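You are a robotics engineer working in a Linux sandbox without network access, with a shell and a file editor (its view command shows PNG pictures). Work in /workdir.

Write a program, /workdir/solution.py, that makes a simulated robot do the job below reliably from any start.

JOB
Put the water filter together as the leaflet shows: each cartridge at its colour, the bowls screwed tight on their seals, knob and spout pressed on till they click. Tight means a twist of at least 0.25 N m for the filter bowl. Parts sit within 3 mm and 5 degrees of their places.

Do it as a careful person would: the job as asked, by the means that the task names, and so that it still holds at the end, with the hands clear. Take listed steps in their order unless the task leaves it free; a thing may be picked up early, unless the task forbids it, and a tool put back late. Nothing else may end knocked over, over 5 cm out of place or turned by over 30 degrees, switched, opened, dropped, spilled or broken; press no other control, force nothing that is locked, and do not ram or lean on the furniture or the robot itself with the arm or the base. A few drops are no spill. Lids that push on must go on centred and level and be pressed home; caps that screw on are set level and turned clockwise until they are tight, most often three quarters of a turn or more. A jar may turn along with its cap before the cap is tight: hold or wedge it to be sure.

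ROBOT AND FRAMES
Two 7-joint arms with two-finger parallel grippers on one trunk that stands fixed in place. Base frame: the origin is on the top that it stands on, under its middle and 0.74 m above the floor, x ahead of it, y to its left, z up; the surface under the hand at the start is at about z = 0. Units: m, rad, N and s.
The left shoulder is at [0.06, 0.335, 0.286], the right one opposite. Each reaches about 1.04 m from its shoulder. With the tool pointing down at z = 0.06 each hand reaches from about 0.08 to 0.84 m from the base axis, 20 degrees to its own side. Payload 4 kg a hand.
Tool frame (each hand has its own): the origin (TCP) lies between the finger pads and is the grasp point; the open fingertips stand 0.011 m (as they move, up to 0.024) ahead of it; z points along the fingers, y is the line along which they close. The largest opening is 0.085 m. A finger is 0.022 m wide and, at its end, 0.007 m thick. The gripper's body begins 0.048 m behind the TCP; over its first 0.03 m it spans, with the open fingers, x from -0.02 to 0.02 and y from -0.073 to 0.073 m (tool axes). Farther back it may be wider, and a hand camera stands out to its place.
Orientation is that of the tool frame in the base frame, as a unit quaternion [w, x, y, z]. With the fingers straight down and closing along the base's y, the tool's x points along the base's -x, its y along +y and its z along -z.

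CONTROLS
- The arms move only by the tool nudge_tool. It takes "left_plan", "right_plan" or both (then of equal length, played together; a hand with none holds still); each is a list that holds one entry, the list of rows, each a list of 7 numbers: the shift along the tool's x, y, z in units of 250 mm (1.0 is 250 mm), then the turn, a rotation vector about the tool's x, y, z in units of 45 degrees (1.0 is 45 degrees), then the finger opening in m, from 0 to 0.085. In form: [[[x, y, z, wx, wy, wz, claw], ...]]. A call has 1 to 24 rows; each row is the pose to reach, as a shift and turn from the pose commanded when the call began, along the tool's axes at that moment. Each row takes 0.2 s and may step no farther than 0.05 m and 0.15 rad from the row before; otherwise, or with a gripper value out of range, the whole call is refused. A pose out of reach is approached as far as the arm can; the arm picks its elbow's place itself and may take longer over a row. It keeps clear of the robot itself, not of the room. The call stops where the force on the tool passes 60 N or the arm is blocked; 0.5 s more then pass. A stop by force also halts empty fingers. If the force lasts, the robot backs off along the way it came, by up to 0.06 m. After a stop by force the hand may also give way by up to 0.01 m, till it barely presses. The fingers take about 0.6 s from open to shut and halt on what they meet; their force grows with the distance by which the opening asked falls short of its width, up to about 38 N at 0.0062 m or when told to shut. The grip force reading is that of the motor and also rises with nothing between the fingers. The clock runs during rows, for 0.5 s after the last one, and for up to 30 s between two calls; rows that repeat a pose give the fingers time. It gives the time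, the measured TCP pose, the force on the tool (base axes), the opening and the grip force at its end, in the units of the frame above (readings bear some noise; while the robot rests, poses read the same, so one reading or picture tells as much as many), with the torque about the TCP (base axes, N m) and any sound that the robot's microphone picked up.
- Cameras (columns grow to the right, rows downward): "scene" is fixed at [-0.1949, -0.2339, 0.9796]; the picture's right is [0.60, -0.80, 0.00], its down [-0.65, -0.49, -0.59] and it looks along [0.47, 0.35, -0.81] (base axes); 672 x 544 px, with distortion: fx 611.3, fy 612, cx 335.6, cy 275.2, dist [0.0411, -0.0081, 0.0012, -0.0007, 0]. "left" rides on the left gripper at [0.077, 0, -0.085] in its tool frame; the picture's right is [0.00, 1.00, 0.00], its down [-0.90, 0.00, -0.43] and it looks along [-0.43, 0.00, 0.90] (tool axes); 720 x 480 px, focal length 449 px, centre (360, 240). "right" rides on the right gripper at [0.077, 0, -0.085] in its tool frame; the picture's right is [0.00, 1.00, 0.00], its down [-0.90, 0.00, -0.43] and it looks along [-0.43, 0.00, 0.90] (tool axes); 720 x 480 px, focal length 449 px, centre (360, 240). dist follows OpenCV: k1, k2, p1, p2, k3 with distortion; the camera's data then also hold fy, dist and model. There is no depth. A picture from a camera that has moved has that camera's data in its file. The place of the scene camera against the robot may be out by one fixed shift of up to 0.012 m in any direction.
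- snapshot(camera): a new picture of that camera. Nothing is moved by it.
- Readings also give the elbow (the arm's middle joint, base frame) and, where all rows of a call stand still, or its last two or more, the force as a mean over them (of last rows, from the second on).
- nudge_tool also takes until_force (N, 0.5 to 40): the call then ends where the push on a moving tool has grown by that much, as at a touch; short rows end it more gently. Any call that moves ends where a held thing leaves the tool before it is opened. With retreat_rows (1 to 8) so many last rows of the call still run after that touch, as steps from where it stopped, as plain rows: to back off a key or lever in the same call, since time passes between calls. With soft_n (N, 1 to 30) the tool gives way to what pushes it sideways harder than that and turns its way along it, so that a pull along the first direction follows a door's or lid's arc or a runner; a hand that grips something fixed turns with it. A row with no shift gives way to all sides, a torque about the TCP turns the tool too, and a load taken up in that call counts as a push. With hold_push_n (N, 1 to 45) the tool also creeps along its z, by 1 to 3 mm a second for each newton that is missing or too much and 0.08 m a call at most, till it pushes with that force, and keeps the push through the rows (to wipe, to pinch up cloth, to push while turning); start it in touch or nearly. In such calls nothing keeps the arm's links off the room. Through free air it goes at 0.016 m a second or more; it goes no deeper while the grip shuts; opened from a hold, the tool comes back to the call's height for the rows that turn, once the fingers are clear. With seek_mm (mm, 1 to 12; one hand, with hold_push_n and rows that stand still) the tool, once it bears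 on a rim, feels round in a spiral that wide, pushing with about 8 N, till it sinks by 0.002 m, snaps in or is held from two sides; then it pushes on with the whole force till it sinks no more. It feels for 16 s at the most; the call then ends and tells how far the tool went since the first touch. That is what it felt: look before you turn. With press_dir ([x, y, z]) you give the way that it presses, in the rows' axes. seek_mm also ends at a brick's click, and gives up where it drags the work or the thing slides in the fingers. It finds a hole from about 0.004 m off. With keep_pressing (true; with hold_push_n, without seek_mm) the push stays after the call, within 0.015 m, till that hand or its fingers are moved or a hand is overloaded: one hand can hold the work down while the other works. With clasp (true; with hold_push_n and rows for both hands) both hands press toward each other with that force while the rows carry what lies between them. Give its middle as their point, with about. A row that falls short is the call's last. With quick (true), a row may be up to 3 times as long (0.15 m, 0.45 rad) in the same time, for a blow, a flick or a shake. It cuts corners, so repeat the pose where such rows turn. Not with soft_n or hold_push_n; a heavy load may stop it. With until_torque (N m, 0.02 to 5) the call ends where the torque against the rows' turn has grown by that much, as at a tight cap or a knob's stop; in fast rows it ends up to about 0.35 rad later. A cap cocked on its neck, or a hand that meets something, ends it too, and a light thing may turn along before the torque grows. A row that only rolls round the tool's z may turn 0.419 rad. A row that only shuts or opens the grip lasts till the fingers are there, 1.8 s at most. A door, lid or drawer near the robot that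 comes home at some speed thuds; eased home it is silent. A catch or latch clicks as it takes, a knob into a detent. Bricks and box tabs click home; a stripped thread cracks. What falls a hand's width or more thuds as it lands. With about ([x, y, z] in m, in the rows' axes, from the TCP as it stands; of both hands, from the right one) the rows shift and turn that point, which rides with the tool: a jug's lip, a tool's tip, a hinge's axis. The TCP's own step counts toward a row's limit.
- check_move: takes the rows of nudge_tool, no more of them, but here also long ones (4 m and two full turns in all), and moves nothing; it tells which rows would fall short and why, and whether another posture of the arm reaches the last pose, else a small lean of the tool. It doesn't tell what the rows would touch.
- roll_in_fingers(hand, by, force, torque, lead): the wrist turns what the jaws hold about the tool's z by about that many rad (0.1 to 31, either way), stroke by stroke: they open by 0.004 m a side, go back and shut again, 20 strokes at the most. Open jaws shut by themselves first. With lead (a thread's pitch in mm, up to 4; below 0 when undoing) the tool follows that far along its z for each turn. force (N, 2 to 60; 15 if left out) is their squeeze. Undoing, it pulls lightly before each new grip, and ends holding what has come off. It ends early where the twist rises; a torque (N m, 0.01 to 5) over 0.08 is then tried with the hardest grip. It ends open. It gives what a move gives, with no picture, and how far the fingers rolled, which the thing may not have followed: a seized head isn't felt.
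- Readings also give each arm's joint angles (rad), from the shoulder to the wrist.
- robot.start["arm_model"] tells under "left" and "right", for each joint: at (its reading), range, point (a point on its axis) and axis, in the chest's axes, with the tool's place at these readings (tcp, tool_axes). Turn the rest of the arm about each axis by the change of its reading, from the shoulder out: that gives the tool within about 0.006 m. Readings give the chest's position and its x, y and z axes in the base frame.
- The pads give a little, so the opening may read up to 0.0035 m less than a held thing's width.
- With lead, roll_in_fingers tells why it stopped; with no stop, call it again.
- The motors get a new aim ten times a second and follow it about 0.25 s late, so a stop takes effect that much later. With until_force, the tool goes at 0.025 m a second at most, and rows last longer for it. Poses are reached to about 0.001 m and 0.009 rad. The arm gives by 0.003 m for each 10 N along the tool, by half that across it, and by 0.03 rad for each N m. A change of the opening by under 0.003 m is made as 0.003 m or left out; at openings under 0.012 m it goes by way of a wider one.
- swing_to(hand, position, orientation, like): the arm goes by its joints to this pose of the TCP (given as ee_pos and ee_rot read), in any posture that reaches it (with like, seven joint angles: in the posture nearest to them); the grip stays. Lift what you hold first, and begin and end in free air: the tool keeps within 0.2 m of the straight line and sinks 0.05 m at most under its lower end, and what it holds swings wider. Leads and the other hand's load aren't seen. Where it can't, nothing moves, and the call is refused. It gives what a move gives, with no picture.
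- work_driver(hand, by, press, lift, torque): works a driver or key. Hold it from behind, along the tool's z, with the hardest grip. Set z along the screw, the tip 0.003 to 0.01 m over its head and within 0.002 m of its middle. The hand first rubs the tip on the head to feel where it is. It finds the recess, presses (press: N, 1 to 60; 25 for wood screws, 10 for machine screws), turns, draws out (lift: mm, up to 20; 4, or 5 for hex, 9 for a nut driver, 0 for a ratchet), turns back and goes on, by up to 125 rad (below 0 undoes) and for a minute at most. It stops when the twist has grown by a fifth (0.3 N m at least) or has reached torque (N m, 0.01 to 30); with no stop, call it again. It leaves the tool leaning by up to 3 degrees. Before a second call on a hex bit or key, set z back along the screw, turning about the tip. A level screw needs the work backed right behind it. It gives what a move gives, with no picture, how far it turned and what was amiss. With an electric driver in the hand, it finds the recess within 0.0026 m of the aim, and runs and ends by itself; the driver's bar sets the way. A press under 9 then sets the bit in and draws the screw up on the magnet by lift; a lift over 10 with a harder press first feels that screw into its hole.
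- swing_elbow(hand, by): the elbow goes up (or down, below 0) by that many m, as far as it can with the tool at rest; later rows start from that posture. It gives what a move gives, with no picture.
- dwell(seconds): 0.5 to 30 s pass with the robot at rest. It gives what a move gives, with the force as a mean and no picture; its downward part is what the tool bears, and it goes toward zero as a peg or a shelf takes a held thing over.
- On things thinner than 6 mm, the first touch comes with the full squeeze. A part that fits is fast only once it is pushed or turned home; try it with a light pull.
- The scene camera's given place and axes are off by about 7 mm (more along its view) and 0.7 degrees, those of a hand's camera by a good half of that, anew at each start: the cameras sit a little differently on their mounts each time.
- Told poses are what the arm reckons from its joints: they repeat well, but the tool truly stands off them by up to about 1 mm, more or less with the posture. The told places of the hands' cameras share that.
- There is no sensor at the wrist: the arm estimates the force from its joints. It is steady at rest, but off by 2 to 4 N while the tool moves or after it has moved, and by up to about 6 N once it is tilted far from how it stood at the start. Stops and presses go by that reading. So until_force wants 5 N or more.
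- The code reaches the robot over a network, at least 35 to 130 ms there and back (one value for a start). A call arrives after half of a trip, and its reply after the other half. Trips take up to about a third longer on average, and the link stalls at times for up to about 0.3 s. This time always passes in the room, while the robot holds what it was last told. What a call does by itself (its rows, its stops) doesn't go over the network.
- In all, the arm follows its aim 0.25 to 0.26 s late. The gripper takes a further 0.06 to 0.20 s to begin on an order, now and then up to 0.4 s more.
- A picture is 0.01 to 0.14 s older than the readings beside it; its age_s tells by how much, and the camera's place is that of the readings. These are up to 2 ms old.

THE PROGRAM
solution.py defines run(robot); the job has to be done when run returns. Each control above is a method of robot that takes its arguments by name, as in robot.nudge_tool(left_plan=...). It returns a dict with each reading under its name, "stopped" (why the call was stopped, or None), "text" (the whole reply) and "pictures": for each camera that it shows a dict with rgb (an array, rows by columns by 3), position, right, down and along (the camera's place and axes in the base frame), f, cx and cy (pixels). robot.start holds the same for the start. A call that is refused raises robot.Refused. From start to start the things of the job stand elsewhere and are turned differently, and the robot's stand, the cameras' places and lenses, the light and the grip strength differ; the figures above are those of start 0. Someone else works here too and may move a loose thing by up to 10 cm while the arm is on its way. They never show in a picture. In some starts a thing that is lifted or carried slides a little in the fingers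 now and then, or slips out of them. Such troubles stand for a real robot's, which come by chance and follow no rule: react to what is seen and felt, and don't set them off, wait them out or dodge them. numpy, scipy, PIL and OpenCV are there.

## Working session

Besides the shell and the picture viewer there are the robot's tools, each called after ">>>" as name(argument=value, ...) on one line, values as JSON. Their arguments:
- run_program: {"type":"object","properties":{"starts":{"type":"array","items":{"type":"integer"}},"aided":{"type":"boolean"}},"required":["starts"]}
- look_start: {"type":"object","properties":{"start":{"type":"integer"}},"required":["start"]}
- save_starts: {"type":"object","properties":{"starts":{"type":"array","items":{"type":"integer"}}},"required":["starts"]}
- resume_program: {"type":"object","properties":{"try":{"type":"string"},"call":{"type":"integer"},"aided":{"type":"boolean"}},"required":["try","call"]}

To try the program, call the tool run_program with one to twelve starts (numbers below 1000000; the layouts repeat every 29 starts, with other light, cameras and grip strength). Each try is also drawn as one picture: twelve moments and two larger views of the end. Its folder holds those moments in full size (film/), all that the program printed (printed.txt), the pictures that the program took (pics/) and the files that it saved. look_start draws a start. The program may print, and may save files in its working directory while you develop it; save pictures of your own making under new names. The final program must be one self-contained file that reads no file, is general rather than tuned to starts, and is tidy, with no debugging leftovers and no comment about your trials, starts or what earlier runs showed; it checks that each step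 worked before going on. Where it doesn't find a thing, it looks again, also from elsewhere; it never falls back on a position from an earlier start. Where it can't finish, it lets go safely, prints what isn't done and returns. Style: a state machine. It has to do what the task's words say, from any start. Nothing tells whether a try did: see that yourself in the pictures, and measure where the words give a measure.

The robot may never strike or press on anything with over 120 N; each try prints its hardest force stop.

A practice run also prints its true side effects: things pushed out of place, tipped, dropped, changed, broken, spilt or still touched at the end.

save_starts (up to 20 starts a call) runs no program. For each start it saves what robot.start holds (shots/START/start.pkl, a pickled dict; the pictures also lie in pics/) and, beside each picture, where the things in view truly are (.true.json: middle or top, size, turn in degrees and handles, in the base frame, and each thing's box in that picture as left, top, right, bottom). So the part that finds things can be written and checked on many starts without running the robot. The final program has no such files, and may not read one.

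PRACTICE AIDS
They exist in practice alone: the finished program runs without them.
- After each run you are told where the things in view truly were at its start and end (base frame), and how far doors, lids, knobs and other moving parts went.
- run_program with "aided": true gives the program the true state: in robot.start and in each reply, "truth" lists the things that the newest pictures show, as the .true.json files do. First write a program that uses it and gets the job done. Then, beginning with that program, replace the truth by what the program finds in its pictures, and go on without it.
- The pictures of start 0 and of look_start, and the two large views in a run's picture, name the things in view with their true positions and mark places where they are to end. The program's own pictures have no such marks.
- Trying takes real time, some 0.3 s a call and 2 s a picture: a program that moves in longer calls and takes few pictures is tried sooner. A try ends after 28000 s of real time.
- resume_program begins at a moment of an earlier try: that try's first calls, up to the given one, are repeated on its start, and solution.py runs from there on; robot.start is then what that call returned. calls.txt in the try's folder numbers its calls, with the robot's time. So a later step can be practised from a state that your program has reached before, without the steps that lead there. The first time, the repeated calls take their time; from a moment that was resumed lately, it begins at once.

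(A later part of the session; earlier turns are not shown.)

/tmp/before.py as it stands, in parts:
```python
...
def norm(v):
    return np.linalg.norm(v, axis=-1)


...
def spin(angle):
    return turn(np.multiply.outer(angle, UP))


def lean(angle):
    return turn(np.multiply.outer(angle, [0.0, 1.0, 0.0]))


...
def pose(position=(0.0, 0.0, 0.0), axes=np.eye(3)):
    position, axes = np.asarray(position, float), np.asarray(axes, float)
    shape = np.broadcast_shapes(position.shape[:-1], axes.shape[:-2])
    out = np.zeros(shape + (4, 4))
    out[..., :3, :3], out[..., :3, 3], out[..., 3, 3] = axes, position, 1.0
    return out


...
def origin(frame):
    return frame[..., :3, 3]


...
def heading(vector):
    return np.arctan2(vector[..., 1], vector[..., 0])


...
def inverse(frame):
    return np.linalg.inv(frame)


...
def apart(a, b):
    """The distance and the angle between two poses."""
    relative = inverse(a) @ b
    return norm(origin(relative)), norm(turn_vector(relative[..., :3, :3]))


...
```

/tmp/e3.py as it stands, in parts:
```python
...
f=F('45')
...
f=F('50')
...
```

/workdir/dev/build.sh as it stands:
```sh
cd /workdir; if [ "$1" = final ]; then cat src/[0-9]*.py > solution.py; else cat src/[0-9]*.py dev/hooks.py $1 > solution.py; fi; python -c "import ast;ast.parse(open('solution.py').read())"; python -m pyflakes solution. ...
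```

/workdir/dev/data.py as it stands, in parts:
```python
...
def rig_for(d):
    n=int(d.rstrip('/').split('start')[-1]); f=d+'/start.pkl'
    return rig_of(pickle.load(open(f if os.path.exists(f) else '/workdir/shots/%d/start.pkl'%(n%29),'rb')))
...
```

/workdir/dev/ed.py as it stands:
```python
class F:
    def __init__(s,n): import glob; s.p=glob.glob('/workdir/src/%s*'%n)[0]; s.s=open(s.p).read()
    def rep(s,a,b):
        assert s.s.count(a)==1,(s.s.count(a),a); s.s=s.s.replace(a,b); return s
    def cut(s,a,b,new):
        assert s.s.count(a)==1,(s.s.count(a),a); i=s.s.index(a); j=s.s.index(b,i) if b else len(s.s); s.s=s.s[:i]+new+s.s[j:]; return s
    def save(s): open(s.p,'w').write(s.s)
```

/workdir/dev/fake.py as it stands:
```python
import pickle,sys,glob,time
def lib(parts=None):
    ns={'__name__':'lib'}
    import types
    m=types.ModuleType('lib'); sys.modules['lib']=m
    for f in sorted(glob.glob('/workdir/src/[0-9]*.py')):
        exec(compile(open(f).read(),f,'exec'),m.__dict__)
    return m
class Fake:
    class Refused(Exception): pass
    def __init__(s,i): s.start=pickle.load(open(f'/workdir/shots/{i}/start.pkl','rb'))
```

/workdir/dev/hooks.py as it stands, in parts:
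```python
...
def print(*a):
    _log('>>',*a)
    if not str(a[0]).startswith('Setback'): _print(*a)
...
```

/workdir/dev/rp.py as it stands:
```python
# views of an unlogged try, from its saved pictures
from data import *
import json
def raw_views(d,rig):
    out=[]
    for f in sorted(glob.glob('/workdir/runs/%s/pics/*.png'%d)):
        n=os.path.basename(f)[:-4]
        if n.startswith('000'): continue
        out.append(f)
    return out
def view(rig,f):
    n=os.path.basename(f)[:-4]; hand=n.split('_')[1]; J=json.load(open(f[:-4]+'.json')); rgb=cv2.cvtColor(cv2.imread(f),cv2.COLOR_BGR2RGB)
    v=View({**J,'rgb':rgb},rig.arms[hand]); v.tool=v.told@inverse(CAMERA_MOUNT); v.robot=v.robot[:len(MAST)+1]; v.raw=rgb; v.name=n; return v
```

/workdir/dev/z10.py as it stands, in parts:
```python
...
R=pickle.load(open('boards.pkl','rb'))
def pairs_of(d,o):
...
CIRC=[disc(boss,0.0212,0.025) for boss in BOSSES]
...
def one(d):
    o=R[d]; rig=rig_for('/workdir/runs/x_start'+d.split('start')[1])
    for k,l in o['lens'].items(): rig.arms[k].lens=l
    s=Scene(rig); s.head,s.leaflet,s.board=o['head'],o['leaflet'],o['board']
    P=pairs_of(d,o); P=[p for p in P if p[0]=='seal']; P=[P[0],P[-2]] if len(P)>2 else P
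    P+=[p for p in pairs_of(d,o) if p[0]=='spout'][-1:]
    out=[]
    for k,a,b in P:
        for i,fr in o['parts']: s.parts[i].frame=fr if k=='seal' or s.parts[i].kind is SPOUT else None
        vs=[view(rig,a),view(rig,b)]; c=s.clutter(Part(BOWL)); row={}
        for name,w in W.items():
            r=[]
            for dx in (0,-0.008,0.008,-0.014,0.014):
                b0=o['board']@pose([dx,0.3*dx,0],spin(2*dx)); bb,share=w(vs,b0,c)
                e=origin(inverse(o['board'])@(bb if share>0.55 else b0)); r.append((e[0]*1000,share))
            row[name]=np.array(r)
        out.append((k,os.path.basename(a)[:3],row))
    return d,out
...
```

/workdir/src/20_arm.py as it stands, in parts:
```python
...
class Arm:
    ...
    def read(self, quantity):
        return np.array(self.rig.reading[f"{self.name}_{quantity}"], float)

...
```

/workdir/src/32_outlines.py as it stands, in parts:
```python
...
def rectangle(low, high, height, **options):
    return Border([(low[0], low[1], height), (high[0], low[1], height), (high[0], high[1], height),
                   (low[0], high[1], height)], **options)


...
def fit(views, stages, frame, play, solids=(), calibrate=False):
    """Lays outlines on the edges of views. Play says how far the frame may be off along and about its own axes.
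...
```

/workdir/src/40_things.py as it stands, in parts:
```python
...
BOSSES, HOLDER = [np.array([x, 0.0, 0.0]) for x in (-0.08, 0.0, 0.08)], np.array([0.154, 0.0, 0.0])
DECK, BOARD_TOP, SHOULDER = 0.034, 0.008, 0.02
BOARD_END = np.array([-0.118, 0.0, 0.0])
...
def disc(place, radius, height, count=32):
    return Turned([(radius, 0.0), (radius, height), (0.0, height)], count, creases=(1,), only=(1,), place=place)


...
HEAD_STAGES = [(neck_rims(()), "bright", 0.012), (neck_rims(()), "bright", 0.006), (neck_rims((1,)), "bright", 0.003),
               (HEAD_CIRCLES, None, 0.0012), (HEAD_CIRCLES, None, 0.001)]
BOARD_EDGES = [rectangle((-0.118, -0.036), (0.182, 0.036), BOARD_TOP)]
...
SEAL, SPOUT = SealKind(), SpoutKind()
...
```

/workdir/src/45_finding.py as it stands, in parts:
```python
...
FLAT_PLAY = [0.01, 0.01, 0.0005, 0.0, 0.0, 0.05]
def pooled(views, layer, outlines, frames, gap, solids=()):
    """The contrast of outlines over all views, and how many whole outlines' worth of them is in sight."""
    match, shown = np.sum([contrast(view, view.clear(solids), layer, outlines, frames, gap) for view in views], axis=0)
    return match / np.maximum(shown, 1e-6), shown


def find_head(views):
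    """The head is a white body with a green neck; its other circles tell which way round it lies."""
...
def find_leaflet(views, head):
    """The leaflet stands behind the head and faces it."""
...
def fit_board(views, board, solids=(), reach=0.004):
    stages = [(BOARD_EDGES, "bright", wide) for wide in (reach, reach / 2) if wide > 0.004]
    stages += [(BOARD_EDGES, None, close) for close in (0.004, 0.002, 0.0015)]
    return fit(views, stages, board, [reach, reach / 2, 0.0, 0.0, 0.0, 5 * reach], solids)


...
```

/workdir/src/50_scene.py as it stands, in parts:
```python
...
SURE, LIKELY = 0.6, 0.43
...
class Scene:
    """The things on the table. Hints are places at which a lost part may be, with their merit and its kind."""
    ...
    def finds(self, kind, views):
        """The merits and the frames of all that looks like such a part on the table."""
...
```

```bash
cd /workdir/dev && cat > z13.py <<'E'
from z10 import *
O=BOARD_EDGES+CIRC
def new(views,board,solids=(),reach=0.004):
    return fit(views,[(O,None,r) for r in (0.016,0.008,0.004,0.002,0.0015) if r<=reach],board,[reach,reach/2,0,0,0,5*reach],solids)
for d,o in R.items():
    rig=rig_for('/workdir/runs/x_start'+d.split('start')[1])
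    for k,l in o['lens'].items(): rig.arms[k].lens=l
    P=[p for p in pairs_of(d,o) if p[0]=='spout'][0]; F=raw_views(d,None); i=F.index(P[2])
    b=new([view(rig,P[1]),view(rig,P[2])],o['board'],(),0.016)[0]
    v=view(rig,F[i+2]); v.opening=0.01; dz=norm(origin(v.camera)-origin(view(rig,F[i+1]).camera))
    L=pose(BOARD_END,lean(-0.03/norm(HOLDER-BOARD_END)))@pose(-BOARD_END)
    print(d,v.name,round(dz,3),*[' | %s flat %.2f lifted %.2f  mock-flat %.2f'%(n,f([v],b)[1],f([v],b@L)[1],f([v],b@inverse(L))[1]) for n,f in (('old',fit_board),('new',new))])
E
python z13.py
```

```text
066_start505 564_left 0.051  | old flat 1.00 lifted 0.41  mock-flat 0.41  | new flat 1.00 lifted 0.43  mock-flat 0.44
066_start506 638_left 0.05  | old flat 0.96 lifted 0.41  mock-flat 0.45  | new flat 0.97 lifted 0.43  mock-flat 0.32
066_start507 598_right 0.054  | old flat 1.00 lifted 0.38  mock-flat 0.42  | new flat 1.00 lifted 0.55  mock-flat 0.48
066_start508 579_left 0.053  | old flat 0.91 lifted 0.00  mock-flat 0.45  | new flat 0.95 lifted 0.34  mock-flat 0.34
066_start509 556_left 0.039  | old flat 1.00 lifted 0.00  mock-flat 0.00  | new flat 1.00 lifted 0.00  mock-flat 0.00
066_start510 593_right 0.05  | old flat 1.00 lifted 0.38  mock-flat 0.42  | new flat 0.95 lifted 0.50  mock-flat 0.48
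066_start511 552_right 0.053  | old flat 0.92 lifted 0.42  mock-flat 0.50  | new flat 0.98 lifted 0.45  mock-flat 0.41
066_start512 653_right 0.044  | old flat 0.94 lifted 0.00  mock-flat 0.00  | new flat 0.94 lifted 0.00  mock-flat 0.00
066_start513 559_left 0.051  | old flat 0.96 lifted 0.38  mock-flat 0.50  | new flat 0.96 lifted 0.47  mock-flat 0.45
066_start514 561_left 0.051  | old flat 0.96 lifted 0.00  mock-flat 0.42  | new flat 0.95 lifted 0.38  mock-flat 0.43
066_start515 583_left 0.049  | old flat 0.95 lifted 0.32  mock-flat 0.45  | new flat 0.97 lifted 0.47  mock-flat 0.45
066_start516 624_right 0.053  | old flat 0.96 lifted 0.43  mock-flat 0.38  | new flat 0.95 lifted 0.57  mock-flat 0.44
067_start517 569_right 0.044  | old flat 0.94 lifted 0.00  mock-flat 0.00  | new flat 0.94 lifted 0.00  mock-flat 0.00
067_start518 545_left 0.051  | old flat 1.00 lifted 0.38  mock-flat 0.55  | new flat 0.95 lifted 0.41  mock-flat 0.29
067_start519 536_right 0.052  | old flat 0.96 lifted 0.43  mock-flat 0.43  | new flat 0.98 lifted 0.54  mock-flat 0.41
067_start520 613_left 0.048  | old flat 1.00 lifted 0.41  mock-flat 0.41  | new flat 0.97 lifted 0.50  mock-flat 0.32
067_start521 599_right 0.052  | old flat 1.00 lifted 0.42  mock-flat 0.42  | new flat 0.98 lifted 0.57  mock-flat 0.41
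067_start522 603_left 0.055  | old flat 0.96 lifted 0.42  mock-flat 0.46  | new flat 0.95 lifted 0.52  mock-flat 0.43
067_start523 530_left 0.052  | old flat 0.96 lifted 0.42  mock-flat 0.50  | new flat 0.98 lifted 0.51  mock-flat 0.43
067_start524 566_left 0.05  | old flat 0.91 lifted 0.36  mock-flat 0.41  | new flat 0.95 lifted 0.47  mock-flat 0.41
067_start525 571_right 0.051  | old flat 1.00 lifted 0.29  mock-flat 0.48  | new flat 0.98 lifted 0.40  mock-flat 0.48
067_start526 719_right 0.053  | old flat 0.96 lifted 0.33  mock-flat 0.50  | new flat 0.95 lifted 0.55  mock-flat 0.43
067_start528 619_right 0.05  | old flat 1.00 lifted 0.41  mock-flat 0.45  | new flat 0.90 lifted 0.53  mock-flat 0.43
```

```bash
cd /workdir/dev && python - <<'E'
from ed import F
F('40').rep("BOARD_EDGES = [rectangle((-0.118, -0.036), (0.182, 0.036), BOARD_TOP)]",
 "BOARD_EDGES = [rectangle((-0.118, -0.036), (0.182, 0.036), BOARD_TOP)] + [disc(boss, 0.0212, 0.025) for boss in BOSSES]").save()
F('45').rep('''    stages = [(BOARD_EDGES, "bright", wide) for wide in (reach, reach / 2) if wide > 0.004]
    stages += [(BOARD_EDGES, None, close) for close in (0.004, 0.002, 0.0015)]
''','''    stages = [(BOARD_EDGES, None, close) for close in (0.016, 0.008, 0.004, 0.002, 0.0015) if close <= reach]
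''').save()
E
grep -n "def lib" -A12 fake.py
cat > z14.py <<'E'
from rp import *
from multiprocessing import Pool
OLD=[rectangle((-0.118,-0.036),(0.182,0.036),BOARD_TOP)]
def oldfit(views,board): return fit(views,[(OLD,None,c) for c in (0.004,0.002,0.0015)],board,[0.004,0.002,0,0,0,0.02])
def ranks(views,seals,f):
    found=[]
    for first,second in itertools.permutations([origin(seal)*[1,1,0] for seal in seals],2):
        for a,b in itertools.combinations(BOSSES,2):
            if abs(norm(second-first)-norm(b-a))<0.006:
                board=pose(first,spin(heading(second-first)))@pose(-a)
                held=sum(min(norm(origin(inverse(board)@seal)[:2]-boss[:2]) for boss in BOSSES)<0.006 for seal in seals)
                found.append((held+f(views,board)[1],board))
    if not found: return None
    found.sort(key=lambda i:-i[0]); best=found[0]
    rival=next((x for x in found if apart(x[1],best[1])[0]>0.02 or apart(x[1],best[1])[1]>0.5),(0,None))
    return best[0],rival[0],best[1]
def one(d):
    n=int(d.split('start')[1])
    rig=rig_for('/workdir/runs/x_start%d'%n); F=raw_views(d,rig)[:12]; V=[view(rig,f) for f in F]
    s=Scene(rig)
    for k in range(3,8):
        s.head=find_head(V[:k])
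        if s.head is not None:
            s.leaflet=find_leaflet(V[:k],s.head)
            if s.leaflet is not None: break
    else: return d,None
    def cal(views):
        head=fit(views[:1],HEAD_STAGES,s.head,FLAT_PLAY)[0]
        for _ in range(2): head,share=fit(views,HEAD_STAGES,pose(origin(head)*[1,1,0],head[:3,:3]),[0.01,0.01,0.0002,0,0,.03],calibrate=True)
        s.head=head
    if V[k].arm is not V[k+1].arm or V[k+2].arm is not V[k+3].arm: return d,None
    cal(V[k:k+2]); cal(V[k+2:k+4]); vs=V[:k+4]
    seals=[]
    for m_,f in sorted(s.finds(SEAL,vs),key=lambda i:-i[0]):
        if m_>SURE and all(norm(origin(f)-origin(g))>0.04 for g in seals): seals.append(f)
    out=[]
    for ss in [seals]+([list(c) for c in itertools.combinations(seals,2)] if len(seals)==3 else []):
        a,b=ranks(vs,ss,oldfit),ranks(vs,ss,fit_board)
        if a: 
            ref=ref if out else a[2]
            out.append('%d: old %.2f%s new %.2f%s'%(len(ss),a[0]-a[1],'!'*int(apart(a[2],ref)[0]>0.02 or apart(a[2],ref)[1]>0.5),b[0]-b[1],'!'*int(apart(b[2],ref)[0]>0.02 or apart(b[2],ref)[1]>0.5)))
    return d,out
ds=sorted(os.path.basename(d) for d in glob.glob('/workdir/runs/06[4567]_*'))
with Pool(2) as p:
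    for d,o in p.imap(one,ds): print(d,o and ' | '.join(o),flush=True)
E
time OMP_NUM_THREADS=1 python z14.py
```

```text
2:def lib(parts=None):
3-    ns={'__name__':'lib'}
4-    import types
5-    m=types.ModuleType('lib'); sys.modules['lib']=m
6-    for f in sorted(glob.glob('/workdir/src/[0-9]*.py')):
7-        exec(compile(open(f).read(),f,'exec'),m.__dict__)
8-    return m
9-class Fake:
10-    class Refused(Exception): pass
11-    def __init__(s,i): s.start=pickle.load(open(f'/workdir/shots/{i}/start.pkl','rb'))
064_start463 3: old 0.17 new 0.07 | 2: old 0.12 new 0.11 | 2: old 0.17 new 0.07 | 2: old 0.03! new 0.06
064_start475 3: old 0.19 new 0.08 | 2: old 0.17 new 0.08 | 2: old 0.20 new 0.08 | 2: old 0.14 new 0.08
064_start480 3: old 0.20 new 0.10 | 2: old 0.19 new 0.09 | 2: old 0.06 new 0.07 | 2: old 0.19 new 0.10
064_start485 3: old 0.24 new 0.12 | 2: old 0.21 new 0.12 | 2: old 0.25 new 0.12 | 2: old 0.14 new 0.12
064_start486 3: old 0.19 new 0.11 | 2: old 0.19 new 0.11 | 2: old 0.14 new 0.10 | 2: old 0.15 new 0.11
064_start487 3: old 0.19 new 0.11 | 2: old 0.17 new 0.12 | 2: old 0.16 new 0.10 | 2: old 0.21 new 0.11
064_start488 3: old 0.16 new 0.07 | 2: old 0.16 new 0.08 | 2: old 0.16 new 0.05 | 2: old 0.10 new 0.08
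064_start489 3: old 0.21 new 0.11 | 2: old 0.11 new 0.11 | 2: old 0.21 new 0.11 | 2: old 0.19 new 0.10
065_start480 3: old 0.18 new 0.09 | 2: old 0.19 new 0.09 | 2: old 0.18 new 0.09 | 2: old 0.06 new 0.07
065_start485 3: old 0.20 new 0.11 | 2: old 0.23 new 0.11 | 2: old 0.20 new 0.11 | 2: old 0.20 new 0.12
065_start486 3: old 0.20 new 0.11 | 2: old 0.13 new 0.12 | 2: old 0.21 new 0.09 | 2: old 0.07 new 0.06
065_start488 3: old 0.12 new 0.08 | 2: old 0.12 new 0.07 | 2: old 0.08 new 0.08 | 2: old 0.12 new 0.06
065_start490 3: old 0.23 new 0.11 | 2: old 0.09 new 0.12 | 2: old 0.20 new 0.11 | 2: old 0.20 new 0.10
065_start491 3: old 0.19 new 0.09 | 2: old 0.17 new 0.09 | 2: old 0.11 new 0.09 | 2: old 0.19 new 0.09
066_start505 3: old 0.27 new 0.13 | 2: old 0.19 new 0.13 | 2: old 0.27 new 0.13 | 2: old 0.26 new 0.13
066_start506 2: old 0.09 new 0.05
066_start507 3: old 0.17 new 0.11 | 2: old 0.11 new 0.11 | 2: old 0.22 new 0.11 | 2: old 0.14 new 0.09
066_start508 3: old 0.21 new 0.11 | 2: old 0.11 new 0.11 | 2: old 0.20 new 0.11 | 2: old 0.21 new 0.11
066_start509 3: old 0.23 new 0.11 | 2: old 0.08 new 0.08 | 2: old 0.23 new 0.11 | 2: old 0.20 new 0.11
066_start510 3: old 0.24 new 0.14 | 2: old 0.16 new 0.13 | 2: old 0.26 new 0.14 | 2: old 0.23 new 0.13
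066_start511 3: old 0.19 new 0.11 | 2: old 0.13 new 0.11 | 2: old 0.20 new 0.11 | 2: old 0.19 new 0.11
066_start512 3: old 0.17 new 0.09 | 2: old 0.13 new 0.09 | 2: old 0.16 new 0.11 | 2: old 0.18 new 0.10
066_start513 3: old 0.23 new 0.11 | 2: old 0.17 new 0.11 | 2: old 0.14 new 0.10 | 2: old 0.23 new 0.11
066_start514 3: old 0.24 new 0.11 | 2: old 0.14 new 0.11 | 2: old 0.21 new 0.10 | 2: old 0.25 new 0.12
066_start515 3: old 0.23 new 0.11 | 2: old 0.17 new 0.11 | 2: old 0.20 new 0.11 | 2: old 0.19 new 0.11
066_start516 3: old 0.12 new 0.05 | 2: old 0.07 new 0.05 | 2: old 0.13 new 0.03! | 2: old 0.14 new 0.02!
067_start517 3: old 0.17 new 0.06 | 2: old 0.17 new 0.07 | 2: old 0.08 new 0.06 | 2: old 0.16 new 0.07
067_start518 3: old 0.33 new 0.15 | 2: old 0.21 new 0.15 | 2: old 0.32 new 0.15 | 2: old 0.29 new 0.15
067_start519 3: old 0.20 new 0.07 | 2: old 0.10 new 0.07 | 2: old 0.20 new 0.08 | 2: old 0.20 new 0.07
067_start520 3: old 0.15 new 0.08 | 2: old 0.15 new 0.07 | 2: old 0.16 new 0.08 | 2: old 0.12 new 0.07
067_start521 3: old 0.27 new 0.13 | 2: old 0.25 new 0.13 | 2: old 0.17 new 0.13 | 2: old 0.27 new 0.14
067_start522 3: old 0.22 new 0.11 | 2: old 0.15 new 0.09 | 2: old 0.22 new 0.11 | 2: old 0.21 new 0.10
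067_start523 3: old 0.15 new 0.10 | 2: old 0.15 new 0.10 | 2: old 0.17 new 0.10 | 2: old 0.09 new 0.10
067_start524 3: old 0.20 new 0.10 | 2: old 0.10 new 0.09 | 2: old 0.21 new 0.10 | 2: old 0.19 new 0.10
067_start525 3: old 0.21 new 0.10 | 2: old 0.19 new 0.10 | 2: old 0.21 new 0.11 | 2: old 0.10 new 0.10
067_start526 2: old 0.09 new 0.03
067_start527 None
067_start528 3: old 0.19 new 0.09 | 2: old 0.17 new 0.09 | 2: old 0.17 new 0.09 | 2: old 0.18 new 0.09
real	1m45.925s
user	3m22.965s
sys	0m0.894s
```

```bash
cd /workdir/dev && python - <<'E'
s=open('z14.py').read()
a=s.index('    out=[]\n'); b=s.index('ds=sorted')
s=s[:a]+'''    out=[]; ref=None
    for ss in [seals]+([list(c) for c in itertools.combinations(seals,2)] if len(seals)==3 else []):
        r=[ranks(vs,ss,f) for f in W.values()]
        if r[0]:
            ref=r[1][2] if ref is None else ref
            out.append((len(ss),[(x[0]-x[1])*(-1 if apart(x[2],ref)[0]>0.02 or apart(x[2],ref)[1]>0.5 else 1) for x in r]))
    return d,out
_c={}
def refined(views,board):
    k=board.tobytes()
    if k not in _c: _c[k]=fit_board(views,board,(),0.008)[0]
    return _c[k]
def fB(views,board): return oldfit(views,refined(views,board))
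def fC(views,board): return None,float(pooled(views,"bright",OLD,refined(views,board)[None],0.005)[0][0])
def fD(views,board): return None,fit_board(views,board,(),0.008)[1]*2
W={'old':oldfit,'B':fB,'C':fC,'D':fD}
ds=sorted(os.path.basename(d) for d in glob.glob('/workdir/runs/06[0-7]_*'))
A=[]
with Pool(2) as p:
    for d,o in p.imap(one,ds):
        for n,r in o or []:
            A.append([n]+r)
            if min(r[:2]+r[3:])<0.07: print(d,n,np.round(r,2),flush=True)
A=np.array(A)
for n in (2,3): print(n,(A[:,0]==n).sum(),np.percentile(A[A[:,0]==n,1:],[0,2,10,50],axis=0).round(2))
'''
open('z15.py','w').write(s)
E
time OMP_NUM_THREADS=1 python z15.py
```

```text
060_start452 2 [0.06 0.08 0.01 0.17]
061_start459 3 [0.04 0.12 0.01 0.12]
061_start459 2 [0.04 0.12 0.01 0.12]
061_start461 2 [-0.01  0.03  0.    0.16]
062_start471 2 [0.03 0.15 0.03 0.18]
062_start472 2 [0.07 0.11 0.01 0.17]
063_start477 2 [0.07 0.08 0.01 0.19]
063_start480 2 [0.07 0.03 0.01 0.16]
063_start482 2 [0.07 0.08 0.01 0.11]
064_start463 2 [-0.03  0.15  0.03  0.16]
064_start480 2 [0.06 0.05 0.01 0.15]
065_start480 2 [0.06 0.06 0.01 0.14]
065_start486 2 [0.07 0.13 0.02 0.24]
066_start506 2 [0.09 0.07 0.01 0.19]
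066_start516 2 [0.07 0.07 0.01 0.11]
067_start517 2 [0.08 0.05 0.01 0.16]
067_start519 2 [0.1  0.01 0.02 0.15]
2 223 [[-0.03  0.01  0.    0.08]
 [ 0.06  0.05  0.01  0.11]
 [ 0.09  0.1   0.01  0.14]
 [ 0.17  0.17  0.03  0.2 ]]
3 74 [[0.04 0.11 0.01 0.1 ]
 [0.12 0.11 0.02 0.11]
 [0.16 0.16 0.02 0.15]
 [0.2  0.21 0.03 0.2 ]]
real	5m32.534s
user	10m45.336s
sys	0m2.159s
```

```bash
cd /workdir/dev && python - <<'E'
from ed import F
F('45').rep('''                found.append((held + fit_board(views, board)[1], board))
''','''                board, share = fit_board(views, board, reach=0.008)
                found.append((held + share, board))
''').save()
E
cd ..; for d in runs/06[67]_*; do n=$(grep -c . $d/printed.txt); [ $n -gt 1 ] && { echo $d; grep -v "put together" $d/printed.txt; }; done; cd dev; python z7.py 2>&1 | cut -c1-330 | head -14
```

```text
runs/066_start506
Setback in pick: the fingers closed to 0.000 m, which is not the seal.
Setback in pick: the fingers met something on their way to the seal.
Setback in bring: the part slipped out of the left hand.
runs/066_start507
Setback in pick: the fingers closed to 0.000 m, which is not the seal.
runs/066_start509
Setback in pick: the knob is not where it was.
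runs/066_start513
Setback in pick: the bowl is not where it was.
runs/066_start516
Setback in pick: the part slipped out of the right hand.
runs/067_start517
Setback in pick: the part slipped out of the left hand.
runs/067_start520
Setback in bring: the part slipped out of the left hand.
runs/067_start521
Setback in pick: the bowl is not where it was.
runs/067_start522
The bowl at the white neck is not tight; its top stands 0.0000 m high.
runs/067_start526
Setback in pick: the fingers met something on their way to the seal.
Setback in pick: the fingers met something on their way to the seal.
Setback in pick: the fingers met something on their way to the seal.
Setback in pick: the fingers met something on their way to the seal.
Setback in pick: the fingers met something on their way to the seal.
Setback in pick: the fingers met something on their way to the seal.
Setback in examine: the right arm finds no way to a resting place.
runs/067_start528
Setback in pick: the part slipped out of the left hand.
Setback in pick: the bowl is not where it was.
left [394.2  89.3  -0. ] 0.821103308822948 [ 1.  -0.2 -5.6]
right [398.   92.1   0. ] 0.9981000893518086 [-1.5 -4.8 -2.5]
stock [('seal', array([268.2,  61.6,  25.1]), 0.1), ('seal', array([265. , 139.5,  27.7]), 0.13), ('spout', array([271.8, -11.2,  11.5]), 0.03)] (array([264.3, 110.2,   0. ]), np.float64(-86.4), [[257.3, 222.0, 0.0], [262.3, 142.1, 0.0], [267.3, 62.3, 0.0]]) ['seal', 'bowl']
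s1 [('seal', array([268.2,  61.6,  25.1]), 0.1), ('seal', array([265. , 139.5,  27.7]), 0.13), ('spout', array([271.8, -11.2,  11.5]), 0.03)] (array([264.3, 110.2,   0. ]), np.float64(-86.4), [[257.3, 222.0, 0.0], [262.3, 142.1, 0.0], [267.3, 62.3, 0.0]]) ['seal']
s2 [('seal', array([268.2,  61.6,  25.1]), 0.1), ('seal', array([261.1, 140.8,  19.4]), 0.01), ('seal', array([255.2, 220.9,  20. ]), 0.02), ('spout', array([271.8, -11.2,  11.5]), 0.03)] (array([264.3, 110.2,   0. ]), np.float64(-86.4), [[257.3, 222.0, 0.0], [262.3, 142.1, 0.0], [267.3, 62.3, 0.0]]) []
left [395.4  89.4  -0.5] 0.8352529455476669 [-0.1 -2.7 -3.9]
right [3.971e+02 9.190e+01 3.000e-01] 0.7562551405169107 [-0.6 -2.  -3.2]
101_left 104_left
upd [('seal', array([264.6,  60.2,  19.4]), 0.03), ('seal', array([261.1, 140.8,  19.4]), 0.01), ('seal', array([255.2, 220.9,  20. ]), 0.02), ('spout', array([271.8, -11.2,  11.5]), 0.03)] (array([264.3, 110.2,   0. ]), np.float64(-86.4), [[257.3, 222.0, 0.0], [262.3, 142.1, 0.0], [267.3, 62.3, 0.0]]) []
fb [('seal', array([264.6,  60.2,  19.4]), 0.03), ('seal', array([261.1, 140.8,  19.4]), 0.01), ('seal', array([255.2, 220.9,  20. ]), 0.02), ('spout', array([268.6, -13.3,  11.5]), 0.03)] (array([262. , 108.2,   0. ]), np.float64(-86.9), [[255.9, 220.0, 0.0], [260.3, 140.1, 0.0], [264.6, 60.2, 0.0]]) []
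0.9128567833807435 [264.3  60.   18.5] [264.3  60.   19.5] 0.01021415322287698 True
0.9241449695001313 [260.  140.1  18.7] [260.  140.1  19.2] 0.0036527501961926088 True
0.9240932386785912 [255.7 220.1  19. ] [255.7 220.1  20. ] 0.022469456215719264 True
128_left 131_left
```

```bash
cd /workdir && sh dev/build.sh final && diff solution.py dev/final_066.py; awk 'length>120' solution.py | wc -l; cp solution.py dev/final_072.py
```

```text
917c917
< BOARD_EDGES = [rectangle((-0.118, -0.036), (0.182, 0.036), BOARD_TOP)] + [disc(boss, 0.0212, 0.025) for boss in BOSSES]
---
> BOARD_EDGES = [rectangle((-0.118, -0.036), (0.182, 0.036), BOARD_TOP)]
1095c1095,1096
<     stages = [(BOARD_EDGES, None, close) for close in (0.016, 0.008, 0.004, 0.002, 0.0015) if close <= reach]
---
>     stages = [(BOARD_EDGES, "bright", wide) for wide in (reach, reach / 2) if wide > 0.004]
>     stages += [(BOARD_EDGES, None, close) for close in (0.004, 0.002, 0.0015)]
1114,1115c1115
<                 board, share = fit_board(views, board, reach=0.008)
<                 found.append((held + share, board))
---
>                 found.append((held + fit_board(views, board)[1], board))
0
```

>>> run_program(starts=[529,530,531,532,533,534,535,536,537,538,539,540])

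```text
start 529: the program ran to its end; ended at 1244 s after 578 calls; force stops 0; side effects: none; picture: runs/072_start529/film.png
truly, at the start (base frame, m): rubber seal middle [0.199, 0.261, 0.023], turned -73.0 degrees; white cartridge middle [0.377, 0.329, 0.052], turned -126.0 degrees; rubber seal middle [0.223, 0.185, 0.023], turned -73.0 degrees; green cartridge middle [0.306, 0.456, 0.052], turned -162.0 degrees; rubber seal middle [0.246, 0.108, 0.023], turned -73.0 degrees; black cartridge middle [0.107, 0.252, 0.052], turned -118.0 degrees; filter bowl middle [0.221, -0.154, 0.028], turned 71.0 degrees; filter bowl middle [0.525, -0.271, 0.028], turned 55.0 degrees; filter bowl middle [0.39, -0.273, 0.028], turned -12.0 degrees; spout middle [0.277, 0.009, 0.086], turned 17.0 degrees; tap knob middle [0.181, -0.068, 0.013], turned -82.0 degrees; leaflet middle [0.629, 0.124, 0.133], turned -79.0 degrees; parts board middle [0.232, 0.154, 0.016], turned -73.0 degrees
truly, at the end (base frame, m): rubber seal middle [0.395, 0.052, 0.037], turned -85.0 degrees; white cartridge middle [0.395, 0.229, 0.086], turned -141.0 degrees; rubber seal middle [0.394, 0.228, 0.037], turned -74.0 degrees; green cartridge middle [0.394, 0.14, 0.086], turned 143.0 degrees; rubber seal middle [0.395, 0.14, 0.037], turned -77.0 degrees; black cartridge middle [0.394, 0.052, 0.086], turned -150.0 degrees; filter bowl middle [0.395, 0.228, 0.093], turned -170.0 degrees; filter bowl middle [0.395, 0.052, 0.093], turned -151.0 degrees; filter bowl middle [0.395, 0.14, 0.093], turned -173.0 degrees; spout middle [0.385, -0.035, 0.111], turned -90.0 degrees; tap knob middle [0.368, -0.035, 0.055], turned -61.0 degrees
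Setback in bring: the part slipped out of the left hand.
The water filter is put together.

start 530: the program ran to its end; ended at 1172 s after 530 calls; force stops 0; side effects: none; picture: runs/072_start530/film.png
truly, at the start (base frame, m): rubber seal middle [0.214, 0.263, 0.023], turned -85.0 degrees; white cartridge middle [0.383, 0.316, 0.052], turned -134.0 degrees; rubber seal middle [0.221, 0.184, 0.023], turned -85.0 degrees; green cartridge middle [0.409, 0.404, 0.052], turned 55.0 degrees; rubber seal middle [0.229, 0.104, 0.023], turned -85.0 degrees; black cartridge middle [0.31, 0.386, 0.052], turned 16.0 degrees; filter bowl middle [0.266, -0.226, 0.028], turned -54.0 degrees; filter bowl middle [0.467, -0.219, 0.028], turned -97.0 degrees; filter bowl middle [0.364, -0.365, 0.028], turned -116.0 degrees; spout middle [0.238, 0.0, 0.086], turned 5.0 degrees; tap knob middle [0.287, -0.044, 0.013], turned -3.0 degrees; leaflet middle [0.598, 0.138, 0.133], turned -78.0 degrees; parts board middle [0.224, 0.152, 0.016], turned -85.0 degrees
truly, at the end (base frame, m): rubber seal middle [0.395, 0.052, 0.037], turned -102.0 degrees; white cartridge middle [0.395, 0.229, 0.086], turned -153.0 degrees; rubber seal middle [0.394, 0.228, 0.037], turned -72.0 degrees; green cartridge middle [0.396, 0.139, 0.086], turned 9.0 degrees; rubber seal middle [0.394, 0.14, 0.037], turned -80.0 degrees; black cartridge middle [0.395, 0.052, 0.086], turned 61.0 degrees; filter bowl middle [0.395, 0.14, 0.093], turned 114.0 degrees; filter bowl middle [0.395, 0.228, 0.093], turned 144.0 degrees; filter bowl middle [0.395, 0.052, 0.093], turned 149.0 degrees; spout middle [0.385, -0.035, 0.111], turned -89.0 degrees; tap knob middle [0.368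, -0.035, 0.055], turned -64.0 degrees
The water filter is put together.

start 531: the program ran to its end; ended at 1111 s after 521 calls; force stops 0; side effects: none; picture: runs/072_start531/film.png
truly, at the start (base frame, m): rubber seal middle [0.255, 0.276, 0.023], turned -90.0 degrees; white cartridge middle [0.612, 0.362, 0.052], turned -112.0 degrees; rubber seal middle [0.255, 0.196, 0.023], turned -90.0 degrees; green cartridge middle [0.461, 0.436, 0.052], turned -164.0 degrees; rubber seal middle [0.256, 0.116, 0.023], turned -90.0 degrees; black cartridge middle [0.279, 0.388, 0.052], turned 0.0 degrees; filter bowl middle [0.15, -0.103, 0.028], turned 130.0 degrees; filter bowl middle [0.399, -0.17, 0.028], turned -57.0 degrees; filter bowl middle [0.394, -0.346, 0.028], turned -2.0 degrees; spout middle [0.256, 0.012, 0.086], turned 0.0 degrees; tap knob middle [0.251, -0.147, 0.013], turned -50.0 degrees; parts board middle [0.256, 0.164, 0.016], turned -90.0 degrees; leaflet middle [0.647, 0.103, 0.133], turned -86.0 degrees
truly, at the end (base frame, m): rubber seal middle [0.395, 0.051, 0.037], turned -103.0 degrees; white cartridge middle [0.394, 0.228, 0.086], turned -164.0 degrees; rubber seal middle [0.394, 0.228, 0.037], turned -87.0 degrees; green cartridge middle [0.395, 0.139, 0.086], turned 159.0 degrees; rubber seal middle [0.394, 0.14, 0.037], turned -89.0 degrees; black cartridge middle [0.395, 0.052, 0.086], turned 89.0 degrees; filter bowl middle [0.395, 0.14, 0.093], turned 87.0 degrees; filter bowl middle [0.395, 0.228, 0.093], turned -42.0 degrees; filter bowl middle [0.395, 0.052, 0.093], turned -168.0 degrees; spout middle [0.385, -0.035, 0.111], turned -91.0 degrees; tap knob middle [0.368, -0.035, 0.055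], turned -28.0 degrees
The water filter is put together.

start 532: the program ran to its end; ended at 1119 s after 547 calls; force stops 0; side effects: none; picture: runs/072_start532/film.png
truly, at the start (base frame, m): rubber seal middle [0.23, 0.405, 0.023], turned -102.0 degrees; white cartridge middle [0.465, 0.551, 0.052], turned -169.0 degrees; rubber seal middle [0.214, 0.327, 0.023], turned -102.0 degrees; green cartridge middle [0.262, 0.571, 0.052], turned 123.0 degrees; rubber seal middle [0.198, 0.249, 0.023], turned -102.0 degrees; black cartridge middle [0.354, 0.477, 0.052], turned -3.0 degrees; filter bowl middle [0.284, -0.051, 0.028], turned -167.0 degrees; filter bowl middle [0.417, 0.009, 0.028], turned 139.0 degrees; filter bowl middle [0.283, -0.21, 0.028], turned 158.0 degrees; spout middle [0.177, 0.146, 0.086], turned -12.0 degrees; tap knob middle [0.126, 0.06, 0.013], turned -144.0 degrees; leaflet middle [0.592, 0.136, 0.133], turned -90.0 degrees; parts board middle [0.207, 0.296, 0.016], turned -102.0 degrees
truly, at the end (base frame, m): rubber seal middle [0.344, 0.153, 0.037], turned -129.0 degrees; white cartridge middle [0.345, 0.328, 0.086], turned 149.0 degrees; rubber seal middle [0.344, 0.328, 0.037], turned -31.0 degrees; green cartridge middle [0.344, 0.24, 0.086], turned 60.0 degrees; rubber seal middle [0.344, 0.24, 0.037], turned -90.0 degrees; black cartridge middle [0.345, 0.151, 0.086], turned -65.0 degrees; filter bowl middle [0.345, 0.24, 0.093], turned 175.0 degrees; filter bowl middle [0.345, 0.328, 0.093], turned -6.0 degrees; filter bowl middle [0.345, 0.152, 0.093], turned -147.0 degrees; spout middle [0.335, 0.064, 0.111], turned -88.0 degrees; tap knob middle [0.318, 0.065, 0.055], turned 155.0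 degrees
The water filter is put together.

start 533: the program ran to its end; ended at 1263 s after 588 calls; force stops 0; side effects: none; picture: runs/072_start533/film.png
truly, at the start (base frame, m): rubber seal middle [0.209, 0.298, 0.023], turned -90.0 degrees; white cartridge middle [0.325, 0.389, 0.052], turned 162.0 degrees; rubber seal middle [0.209, 0.218, 0.023], turned -90.0 degrees; green cartridge middle [0.397, 0.516, 0.052], turned 84.0 degrees; rubber seal middle [0.209, 0.138, 0.023], turned -90.0 degrees; black cartridge middle [0.211, 0.443, 0.052], turned 120.0 degrees; filter bowl middle [0.242, -0.136, 0.028], turned 130.0 degrees; filter bowl middle [0.458, -0.264, 0.028], turned 42.0 degrees; filter bowl middle [0.281, -0.275, 0.028], turned 117.0 degrees; spout middle [0.209, 0.034, 0.086], turned 0.0 degrees; tap knob middle [0.258, -0.045, 0.013], turned -63.0 degrees; leaflet middle [0.572, 0.075, 0.133], turned -95.0 degrees; parts board middle [0.209, 0.186, 0.016], turned -90.0 degrees
truly, at the end (base frame, m): rubber seal middle [0.344, 0.052, 0.037], turned -105.0 degrees; white cartridge middle [0.345, 0.228, 0.086], turned 127.0 degrees; rubber seal middle [0.344, 0.228, 0.037], turned -80.0 degrees; green cartridge middle [0.344, 0.14, 0.086], turned 17.0 degrees; rubber seal middle [0.344, 0.141, 0.037], turned -90.0 degrees; black cartridge middle [0.345, 0.052, 0.086], turned 134.0 degrees; filter bowl middle [0.345, 0.228, 0.093], turned -48.0 degrees; filter bowl middle [0.345, 0.052, 0.093], turned -167.0 degrees; filter bowl middle [0.345, 0.14, 0.093], turned 165.0 degrees; spout middle [0.335, -0.035, 0.111], turned -91.0 degrees; tap knob middle [0.318, -0.035, 0.055], turned -92.0 degrees
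Setback in pick: the fingers closed to 0.018 m, which is not the knob.
Setback in pick: the fingers met something on their way to the knob.
The water filter is put together.

start 534: the program ran to its end; ended at 1179 s after 568 calls; force stops 0; side effects: none; picture: runs/072_start534/film.png
truly, at the start (base frame, m): rubber seal middle [0.264, 0.3, 0.023], turned -101.0 degrees; white cartridge middle [0.476, 0.371, 0.052], turned 97.0 degrees; green cartridge middle [0.357, 0.407, 0.052], turned 12.0 degrees; rubber seal middle [0.232, 0.143, 0.023], turned -101.0 degrees; black cartridge middle [0.155, 0.408, 0.052], turned 152.0 degrees; filter bowl middle [0.298, -0.161, 0.028], turned -67.0 degrees; filter bowl middle [0.44, -0.117, 0.028], turned -92.0 degrees; filter bowl middle [0.342, -0.285, 0.028], turned 51.0 degrees; spout middle [0.211, 0.04, 0.086], turned -11.0 degrees; tap knob middle [0.202, -0.133, 0.013], turned -31.0 degrees; leaflet middle [0.653, -0.015, 0.133], turned -91.0 degrees; parts board middle [0.241, 0.19, 0.016], turned -101.0 degrees
truly, at the end (base frame, m): rubber seal middle [0.394, 0.052, 0.037], turned -122.0 degrees; white cartridge middle [0.395, 0.228, 0.086], turned 69.0 degrees; rubber seal middle [0.394, 0.228, 0.037], turned -100.0 degrees; green cartridge middle [0.394, 0.14, 0.086], turned -47.0 degrees; rubber seal middle [0.395, 0.14, 0.037], turned -151.0 degrees; black cartridge middle [0.395, 0.052, 0.086], turned -24.0 degrees; filter bowl middle [0.395, 0.14, 0.093], turned 143.0 degrees; filter bowl middle [0.395, 0.228, 0.093], turned 12.0 degrees; filter bowl middle [0.395, 0.052, 0.093], turned -153.0 degrees; spout middle [0.385, -0.034, 0.111], turned -91.0 degrees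; tap knob middle [0.368, -0.035, 0.055], turned 0.0 degrees
The water filter is put together.

start 535: the program ran to its end; ended at 1180 s after 540 calls; force stops 0; side effects: none; picture: runs/072_start535/film.png
truly, at the start (base frame, m): rubber seal middle [0.223, 0.294, 0.023], turned -89.0 degrees; white cartridge middle [0.472, 0.33, 0.052], turned 44.0 degrees; rubber seal middle [0.224, 0.214, 0.023], turned -89.0 degrees; green cartridge middle [0.493, 0.493, 0.052], turned -13.0 degrees; black cartridge middle [0.291, 0.415, 0.052], turned 48.0 degrees; filter bowl middle [0.238, -0.195, 0.028], turned -83.0 degrees; filter bowl middle [0.503, -0.17, 0.028], turned 93.0 degrees; filter bowl middle [0.407, -0.308, 0.028], turned 59.0 degrees; spout middle [0.228, 0.029, 0.086], turned 1.0 degrees; tap knob middle [0.188, -0.082, 0.013], turned 13.0 degrees; leaflet middle [0.627, 0.164, 0.133], turned -92.0 degrees; parts board middle [0.225, 0.182, 0.016], turned -89.0 degrees
truly, at the end (base frame, m): rubber seal middle [0.394, 0.052, 0.037], turned -99.0 degrees; white cartridge middle [0.395, 0.228, 0.086], turned 22.0 degrees; rubber seal middle [0.394, 0.228, 0.037], turned -90.0 degrees; green cartridge middle [0.394, 0.14, 0.086], turned -68.0 degrees; rubber seal middle [0.394, 0.14, 0.037], turned -90.0 degrees; black cartridge middle [0.394, 0.052, 0.086], turned 88.0 degrees; filter bowl middle [0.395, 0.14, 0.093], turned 143.0 degrees; filter bowl middle [0.395, 0.228, 0.093], turned 17.0 degrees; filter bowl middle [0.395, 0.052, 0.093], turned -140.0 degrees; spout middle [0.385, -0.035, 0.111], turned -90.0 degrees; tap knob middle [0.368, -0.035, 0.055], turned 33.0 degrees
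The water filter is put together.

start 536: the program ran to its end; ended at 1135 s after 521 calls; force stops 0; side effects: none; picture: runs/072_start536/film.png
truly, at the start (base frame, m): rubber seal middle [0.29, 0.309, 0.023], turned -111.0 degrees; white cartridge middle [0.435, 0.384, 0.052], turned 87.0 degrees; rubber seal middle [0.261, 0.234, 0.023], turned -111.0 degrees; green cartridge middle [0.417, 0.494, 0.052], turned -51.0 degrees; rubber seal middle [0.233, 0.159, 0.023], turned -111.0 degrees; black cartridge middle [0.299, 0.41, 0.052], turned 10.0 degrees; filter bowl middle [0.183, -0.127, 0.028], turned 106.0 degrees; filter bowl middle [0.408, -0.152, 0.028], turned -84.0 degrees; filter bowl middle [0.455, -0.331, 0.028], turned -115.0 degrees; spout middle [0.195, 0.062, 0.086], turned -21.0 degrees; tap knob middle [0.234, -0.02, 0.013], turned 180.0 degrees; leaflet middle [0.602, 0.199, 0.133], turned -95.0 degrees; parts board middle [0.25, 0.204, 0.016], turned -111.0 degrees
truly, at the end (base frame, m): rubber seal middle [0.394, 0.229, 0.037], turned -117.0 degrees; white cartridge middle [0.394, 0.228, 0.086], turned 66.0 degrees; rubber seal middle [0.395, 0.052, 0.037], turned -125.0 degrees; green cartridge middle [0.395, 0.14, 0.086], turned -99.0 degrees; rubber seal middle [0.394, 0.141, 0.037], turned -105.0 degrees; black cartridge middle [0.396, 0.052, 0.086], turned -46.0 degrees; filter bowl middle [0.395, 0.14, 0.093], turned 147.0 degrees; filter bowl middle [0.395, 0.228, 0.093], turned 174.0 degrees; filter bowl middle [0.395, 0.052, 0.093], turned 130.0 degrees; spout middle [0.385, -0.035, 0.111], turned -89.0 degrees; tap knob middle [0.368, -0.035, 0.055], turned -167.0 degrees
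The water filter is put together.

start 537: the program ran to its end; ended at 1202 s after 549 calls; force stops 0; side effects: none; picture: runs/072_start537/film.png
truly, at the start (base frame, m): rubber seal middle [0.186, 0.337, 0.023], turned -75.0 degrees; white cartridge middle [0.406, 0.452, 0.052], turned 46.0 degrees; rubber seal middle [0.207, 0.26, 0.023], turned -75.0 degrees; green cartridge middle [0.533, 0.547, 0.052], turned -144.0 degrees; rubber seal middle [0.227, 0.183, 0.023], turned -75.0 degrees; black cartridge middle [0.212, 0.464, 0.052], turned 14.0 degrees; filter bowl middle [0.311, -0.138, 0.028], turned 150.0 degrees; filter bowl middle [0.605, -0.127, 0.028], turned -57.0 degrees; filter bowl middle [0.438, -0.266, 0.028], turned -39.0 degrees; tap knob middle [0.157, 0.034, 0.013], turned -166.0 degrees; leaflet middle [0.641, 0.221, 0.133], turned -85.0 degrees; parts board middle [0.215, 0.229, 0.016], turned -75.0 degrees
truly, at the end (base frame, m): rubber seal middle [0.394, 0.152, 0.037], turned -97.0 degrees; white cartridge middle [0.394, 0.328, 0.086], turned 31.0 degrees; rubber seal middle [0.394, 0.328, 0.037], turned -83.0 degrees; green cartridge middle [0.395, 0.24, 0.086], turned -178.0 degrees; rubber seal middle [0.395, 0.24, 0.037], turned -153.0 degrees; black cartridge middle [0.395, 0.151, 0.086], turned 58.0 degrees; filter bowl middle [0.395, 0.328, 0.093], turned -154.0 degrees; filter bowl middle [0.395, 0.24, 0.093], turned 153.0 degrees; filter bowl middle [0.395, 0.152, 0.093], turned 162.0 degrees; spout middle [0.385, 0.066, 0.111], turned -91.0 degrees; tap knob middle [0.368, 0.065, 0.055], turned 175.0 degrees
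The water filter is put together.

start 538: the program ran to its end; ended at 1057 s after 533 calls; force stops 0; side effects: none; picture: runs/072_start538/film.png
truly, at the start (base frame, m): rubber seal middle [0.404, -0.135, 0.023], turned 1.0 degrees; white cartridge middle [0.325, 0.113, 0.052], turned -33.0 degrees; rubber seal middle [0.484, -0.133, 0.023], turned 1.0 degrees; green cartridge middle [0.253, 0.111, 0.052], turned -177.0 degrees; rubber seal middle [0.564, -0.132, 0.023], turned 1.0 degrees; black cartridge middle [0.263, -0.131, 0.052], turned 59.0 degrees; filter bowl middle [0.668, -0.269, 0.028], turned -2.0 degrees; filter bowl middle [0.781, 0.087, 0.028], turned 165.0 degrees; filter bowl middle [0.982, 0.056, 0.028], turned -58.0 degrees; spout middle [0.668, -0.13, 0.086], turned 91.0 degrees; tap knob middle [0.744, -0.143, 0.013], turned 157.0 degrees; leaflet middle [0.523, 0.31, 0.133], turned 3.0 degrees; parts board middle [0.516, -0.133, 0.016], turned 1.0 degrees
truly, at the end (base frame, m): rubber seal middle [0.422, 0.044, 0.037], turned 5.0 degrees; white cartridge middle [0.422, 0.044, 0.086], turned -28.0 degrees; rubber seal middle [0.51, 0.044, 0.037], turned 11.0 degrees; green cartridge middle [0.511, 0.045, 0.086], turned -90.0 degrees; rubber seal middle [0.598, 0.044, 0.037], turned 2.0 degrees; black cartridge middle [0.598, 0.044, 0.086], turned 91.0 degrees; filter bowl middle [0.51, 0.045, 0.093], turned 25.0 degrees; filter bowl middle [0.598, 0.045, 0.093], turned 164.0 degrees; filter bowl middle [0.422, 0.045, 0.093], turned -117.0 degrees; spout middle [0.684, 0.035, 0.111], turned -2.0 degrees; tap knob middle [0.685, 0.018, 0.055], turned 164.0 degrees; leaflet middle [0.523, 0.31,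 0.133], turned 3.0 degrees
The water filter is put together.

start 539: the program ran to its end; ended at 1178 s after 560 calls; force stops 0; side effects: none; picture: runs/072_start539/film.png
truly, at the start (base frame, m): rubber seal middle [0.231, 0.233, 0.023], turned -89.0 degrees; white cartridge middle [0.284, 0.334, 0.052], turned 51.0 degrees; rubber seal middle [0.233, 0.153, 0.023], turned -89.0 degrees; green cartridge middle [0.423, 0.355, 0.052], turned 46.0 degrees; rubber seal middle [0.234, 0.073, 0.023], turned -89.0 degrees; black cartridge middle [0.13, 0.208, 0.052], turned -69.0 degrees; filter bowl middle [0.217, -0.292, 0.028], turned 117.0 degrees; filter bowl middle [0.51, -0.301, 0.028], turned 22.0 degrees; filter bowl middle [0.366, -0.388, 0.028], turned -6.0 degrees; spout middle [0.236, -0.031, 0.086], turned 1.0 degrees; tap knob middle [0.18, -0.083, 0.013], turned 156.0 degrees; leaflet middle [0.538, 0.022, 0.133], turned -98.0 degrees; parts board middle [0.233, 0.121, 0.016], turned -89.0 degrees
truly, at the end (base frame, m): rubber seal middle [0.344, 0.002, 0.037], turned -104.0 degrees; white cartridge middle [0.344, 0.178, 0.086], turned 116.0 degrees; rubber seal middle [0.346, 0.178, 0.037], turned -120.0 degrees; green cartridge middle [0.345, 0.09, 0.086], turned 9.0 degrees; rubber seal middle [0.345, 0.09, 0.037], turned -136.0 degrees; black cartridge middle [0.345, 0.002, 0.086], turned -104.0 degrees; filter bowl middle [0.345, 0.178, 0.093], turned 180.0 degrees; filter bowl middle [0.345, 0.09, 0.093], turned -165.0 degrees; filter bowl middle [0.345, 0.002, 0.093], turned -168.0 degrees; spout middle [0.335, -0.084, 0.111], turned -91.0 degrees; tap knob middle [0.318, -0.085, 0.055], turned 173.0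 degrees
The water filter is put together.

start 540: the program ran to its end; ended at 1100 s after 518 calls; force stops 0; side effects: none; picture: runs/072_start540/film.png
truly, at the start (base frame, m): rubber seal middle [0.214, 0.311, 0.023], turned -97.0 degrees; white cartridge middle [0.44, 0.396, 0.052], turned 45.0 degrees; rubber seal middle [0.205, 0.232, 0.023], turned -97.0 degrees; green cartridge middle [0.228, 0.422, 0.052], turned -130.0 degrees; rubber seal middle [0.196, 0.152, 0.023], turned -97.0 degrees; filter bowl middle [0.31, -0.119, 0.028], turned -58.0 degrees; filter bowl middle [0.439, -0.175, 0.028], turned 7.0 degrees; filter bowl middle [0.321, -0.288, 0.028], turned 128.0 degrees; spout middle [0.184, 0.049, 0.086], turned -7.0 degrees; tap knob middle [0.094, 0.05, 0.013], turned 7.0 degrees; leaflet middle [0.612, 0.123, 0.133], turned -91.0 degrees; parts board middle [0.201, 0.2, 0.016], turned -97.0 degrees
truly, at the end (base frame, m): rubber seal middle [0.344, 0.278, 0.037], turned -60.0 degrees; white cartridge middle [0.345, 0.278, 0.086], turned 31.0 degrees; rubber seal middle [0.344, 0.19, 0.037], turned -90.0 degrees; green cartridge middle [0.346, 0.19, 0.086], turned -91.0 degrees; rubber seal middle [0.344, 0.102, 0.037], turned -94.0 degrees; black cartridge middle [0.345, 0.102, 0.086], turned 33.0 degrees; filter bowl middle [0.345, 0.278, 0.093], turned -7.0 degrees; filter bowl middle [0.345, 0.19, 0.093], turned -155.0 degrees; filter bowl middle [0.345, 0.102, 0.093], turned -132.0 degrees; spout middle [0.335, 0.015, 0.111], turned -89.0 degrees; tap knob middle [0.318, 0.015, 0.055], turned 125.0 degrees
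The water filter is put together.
```

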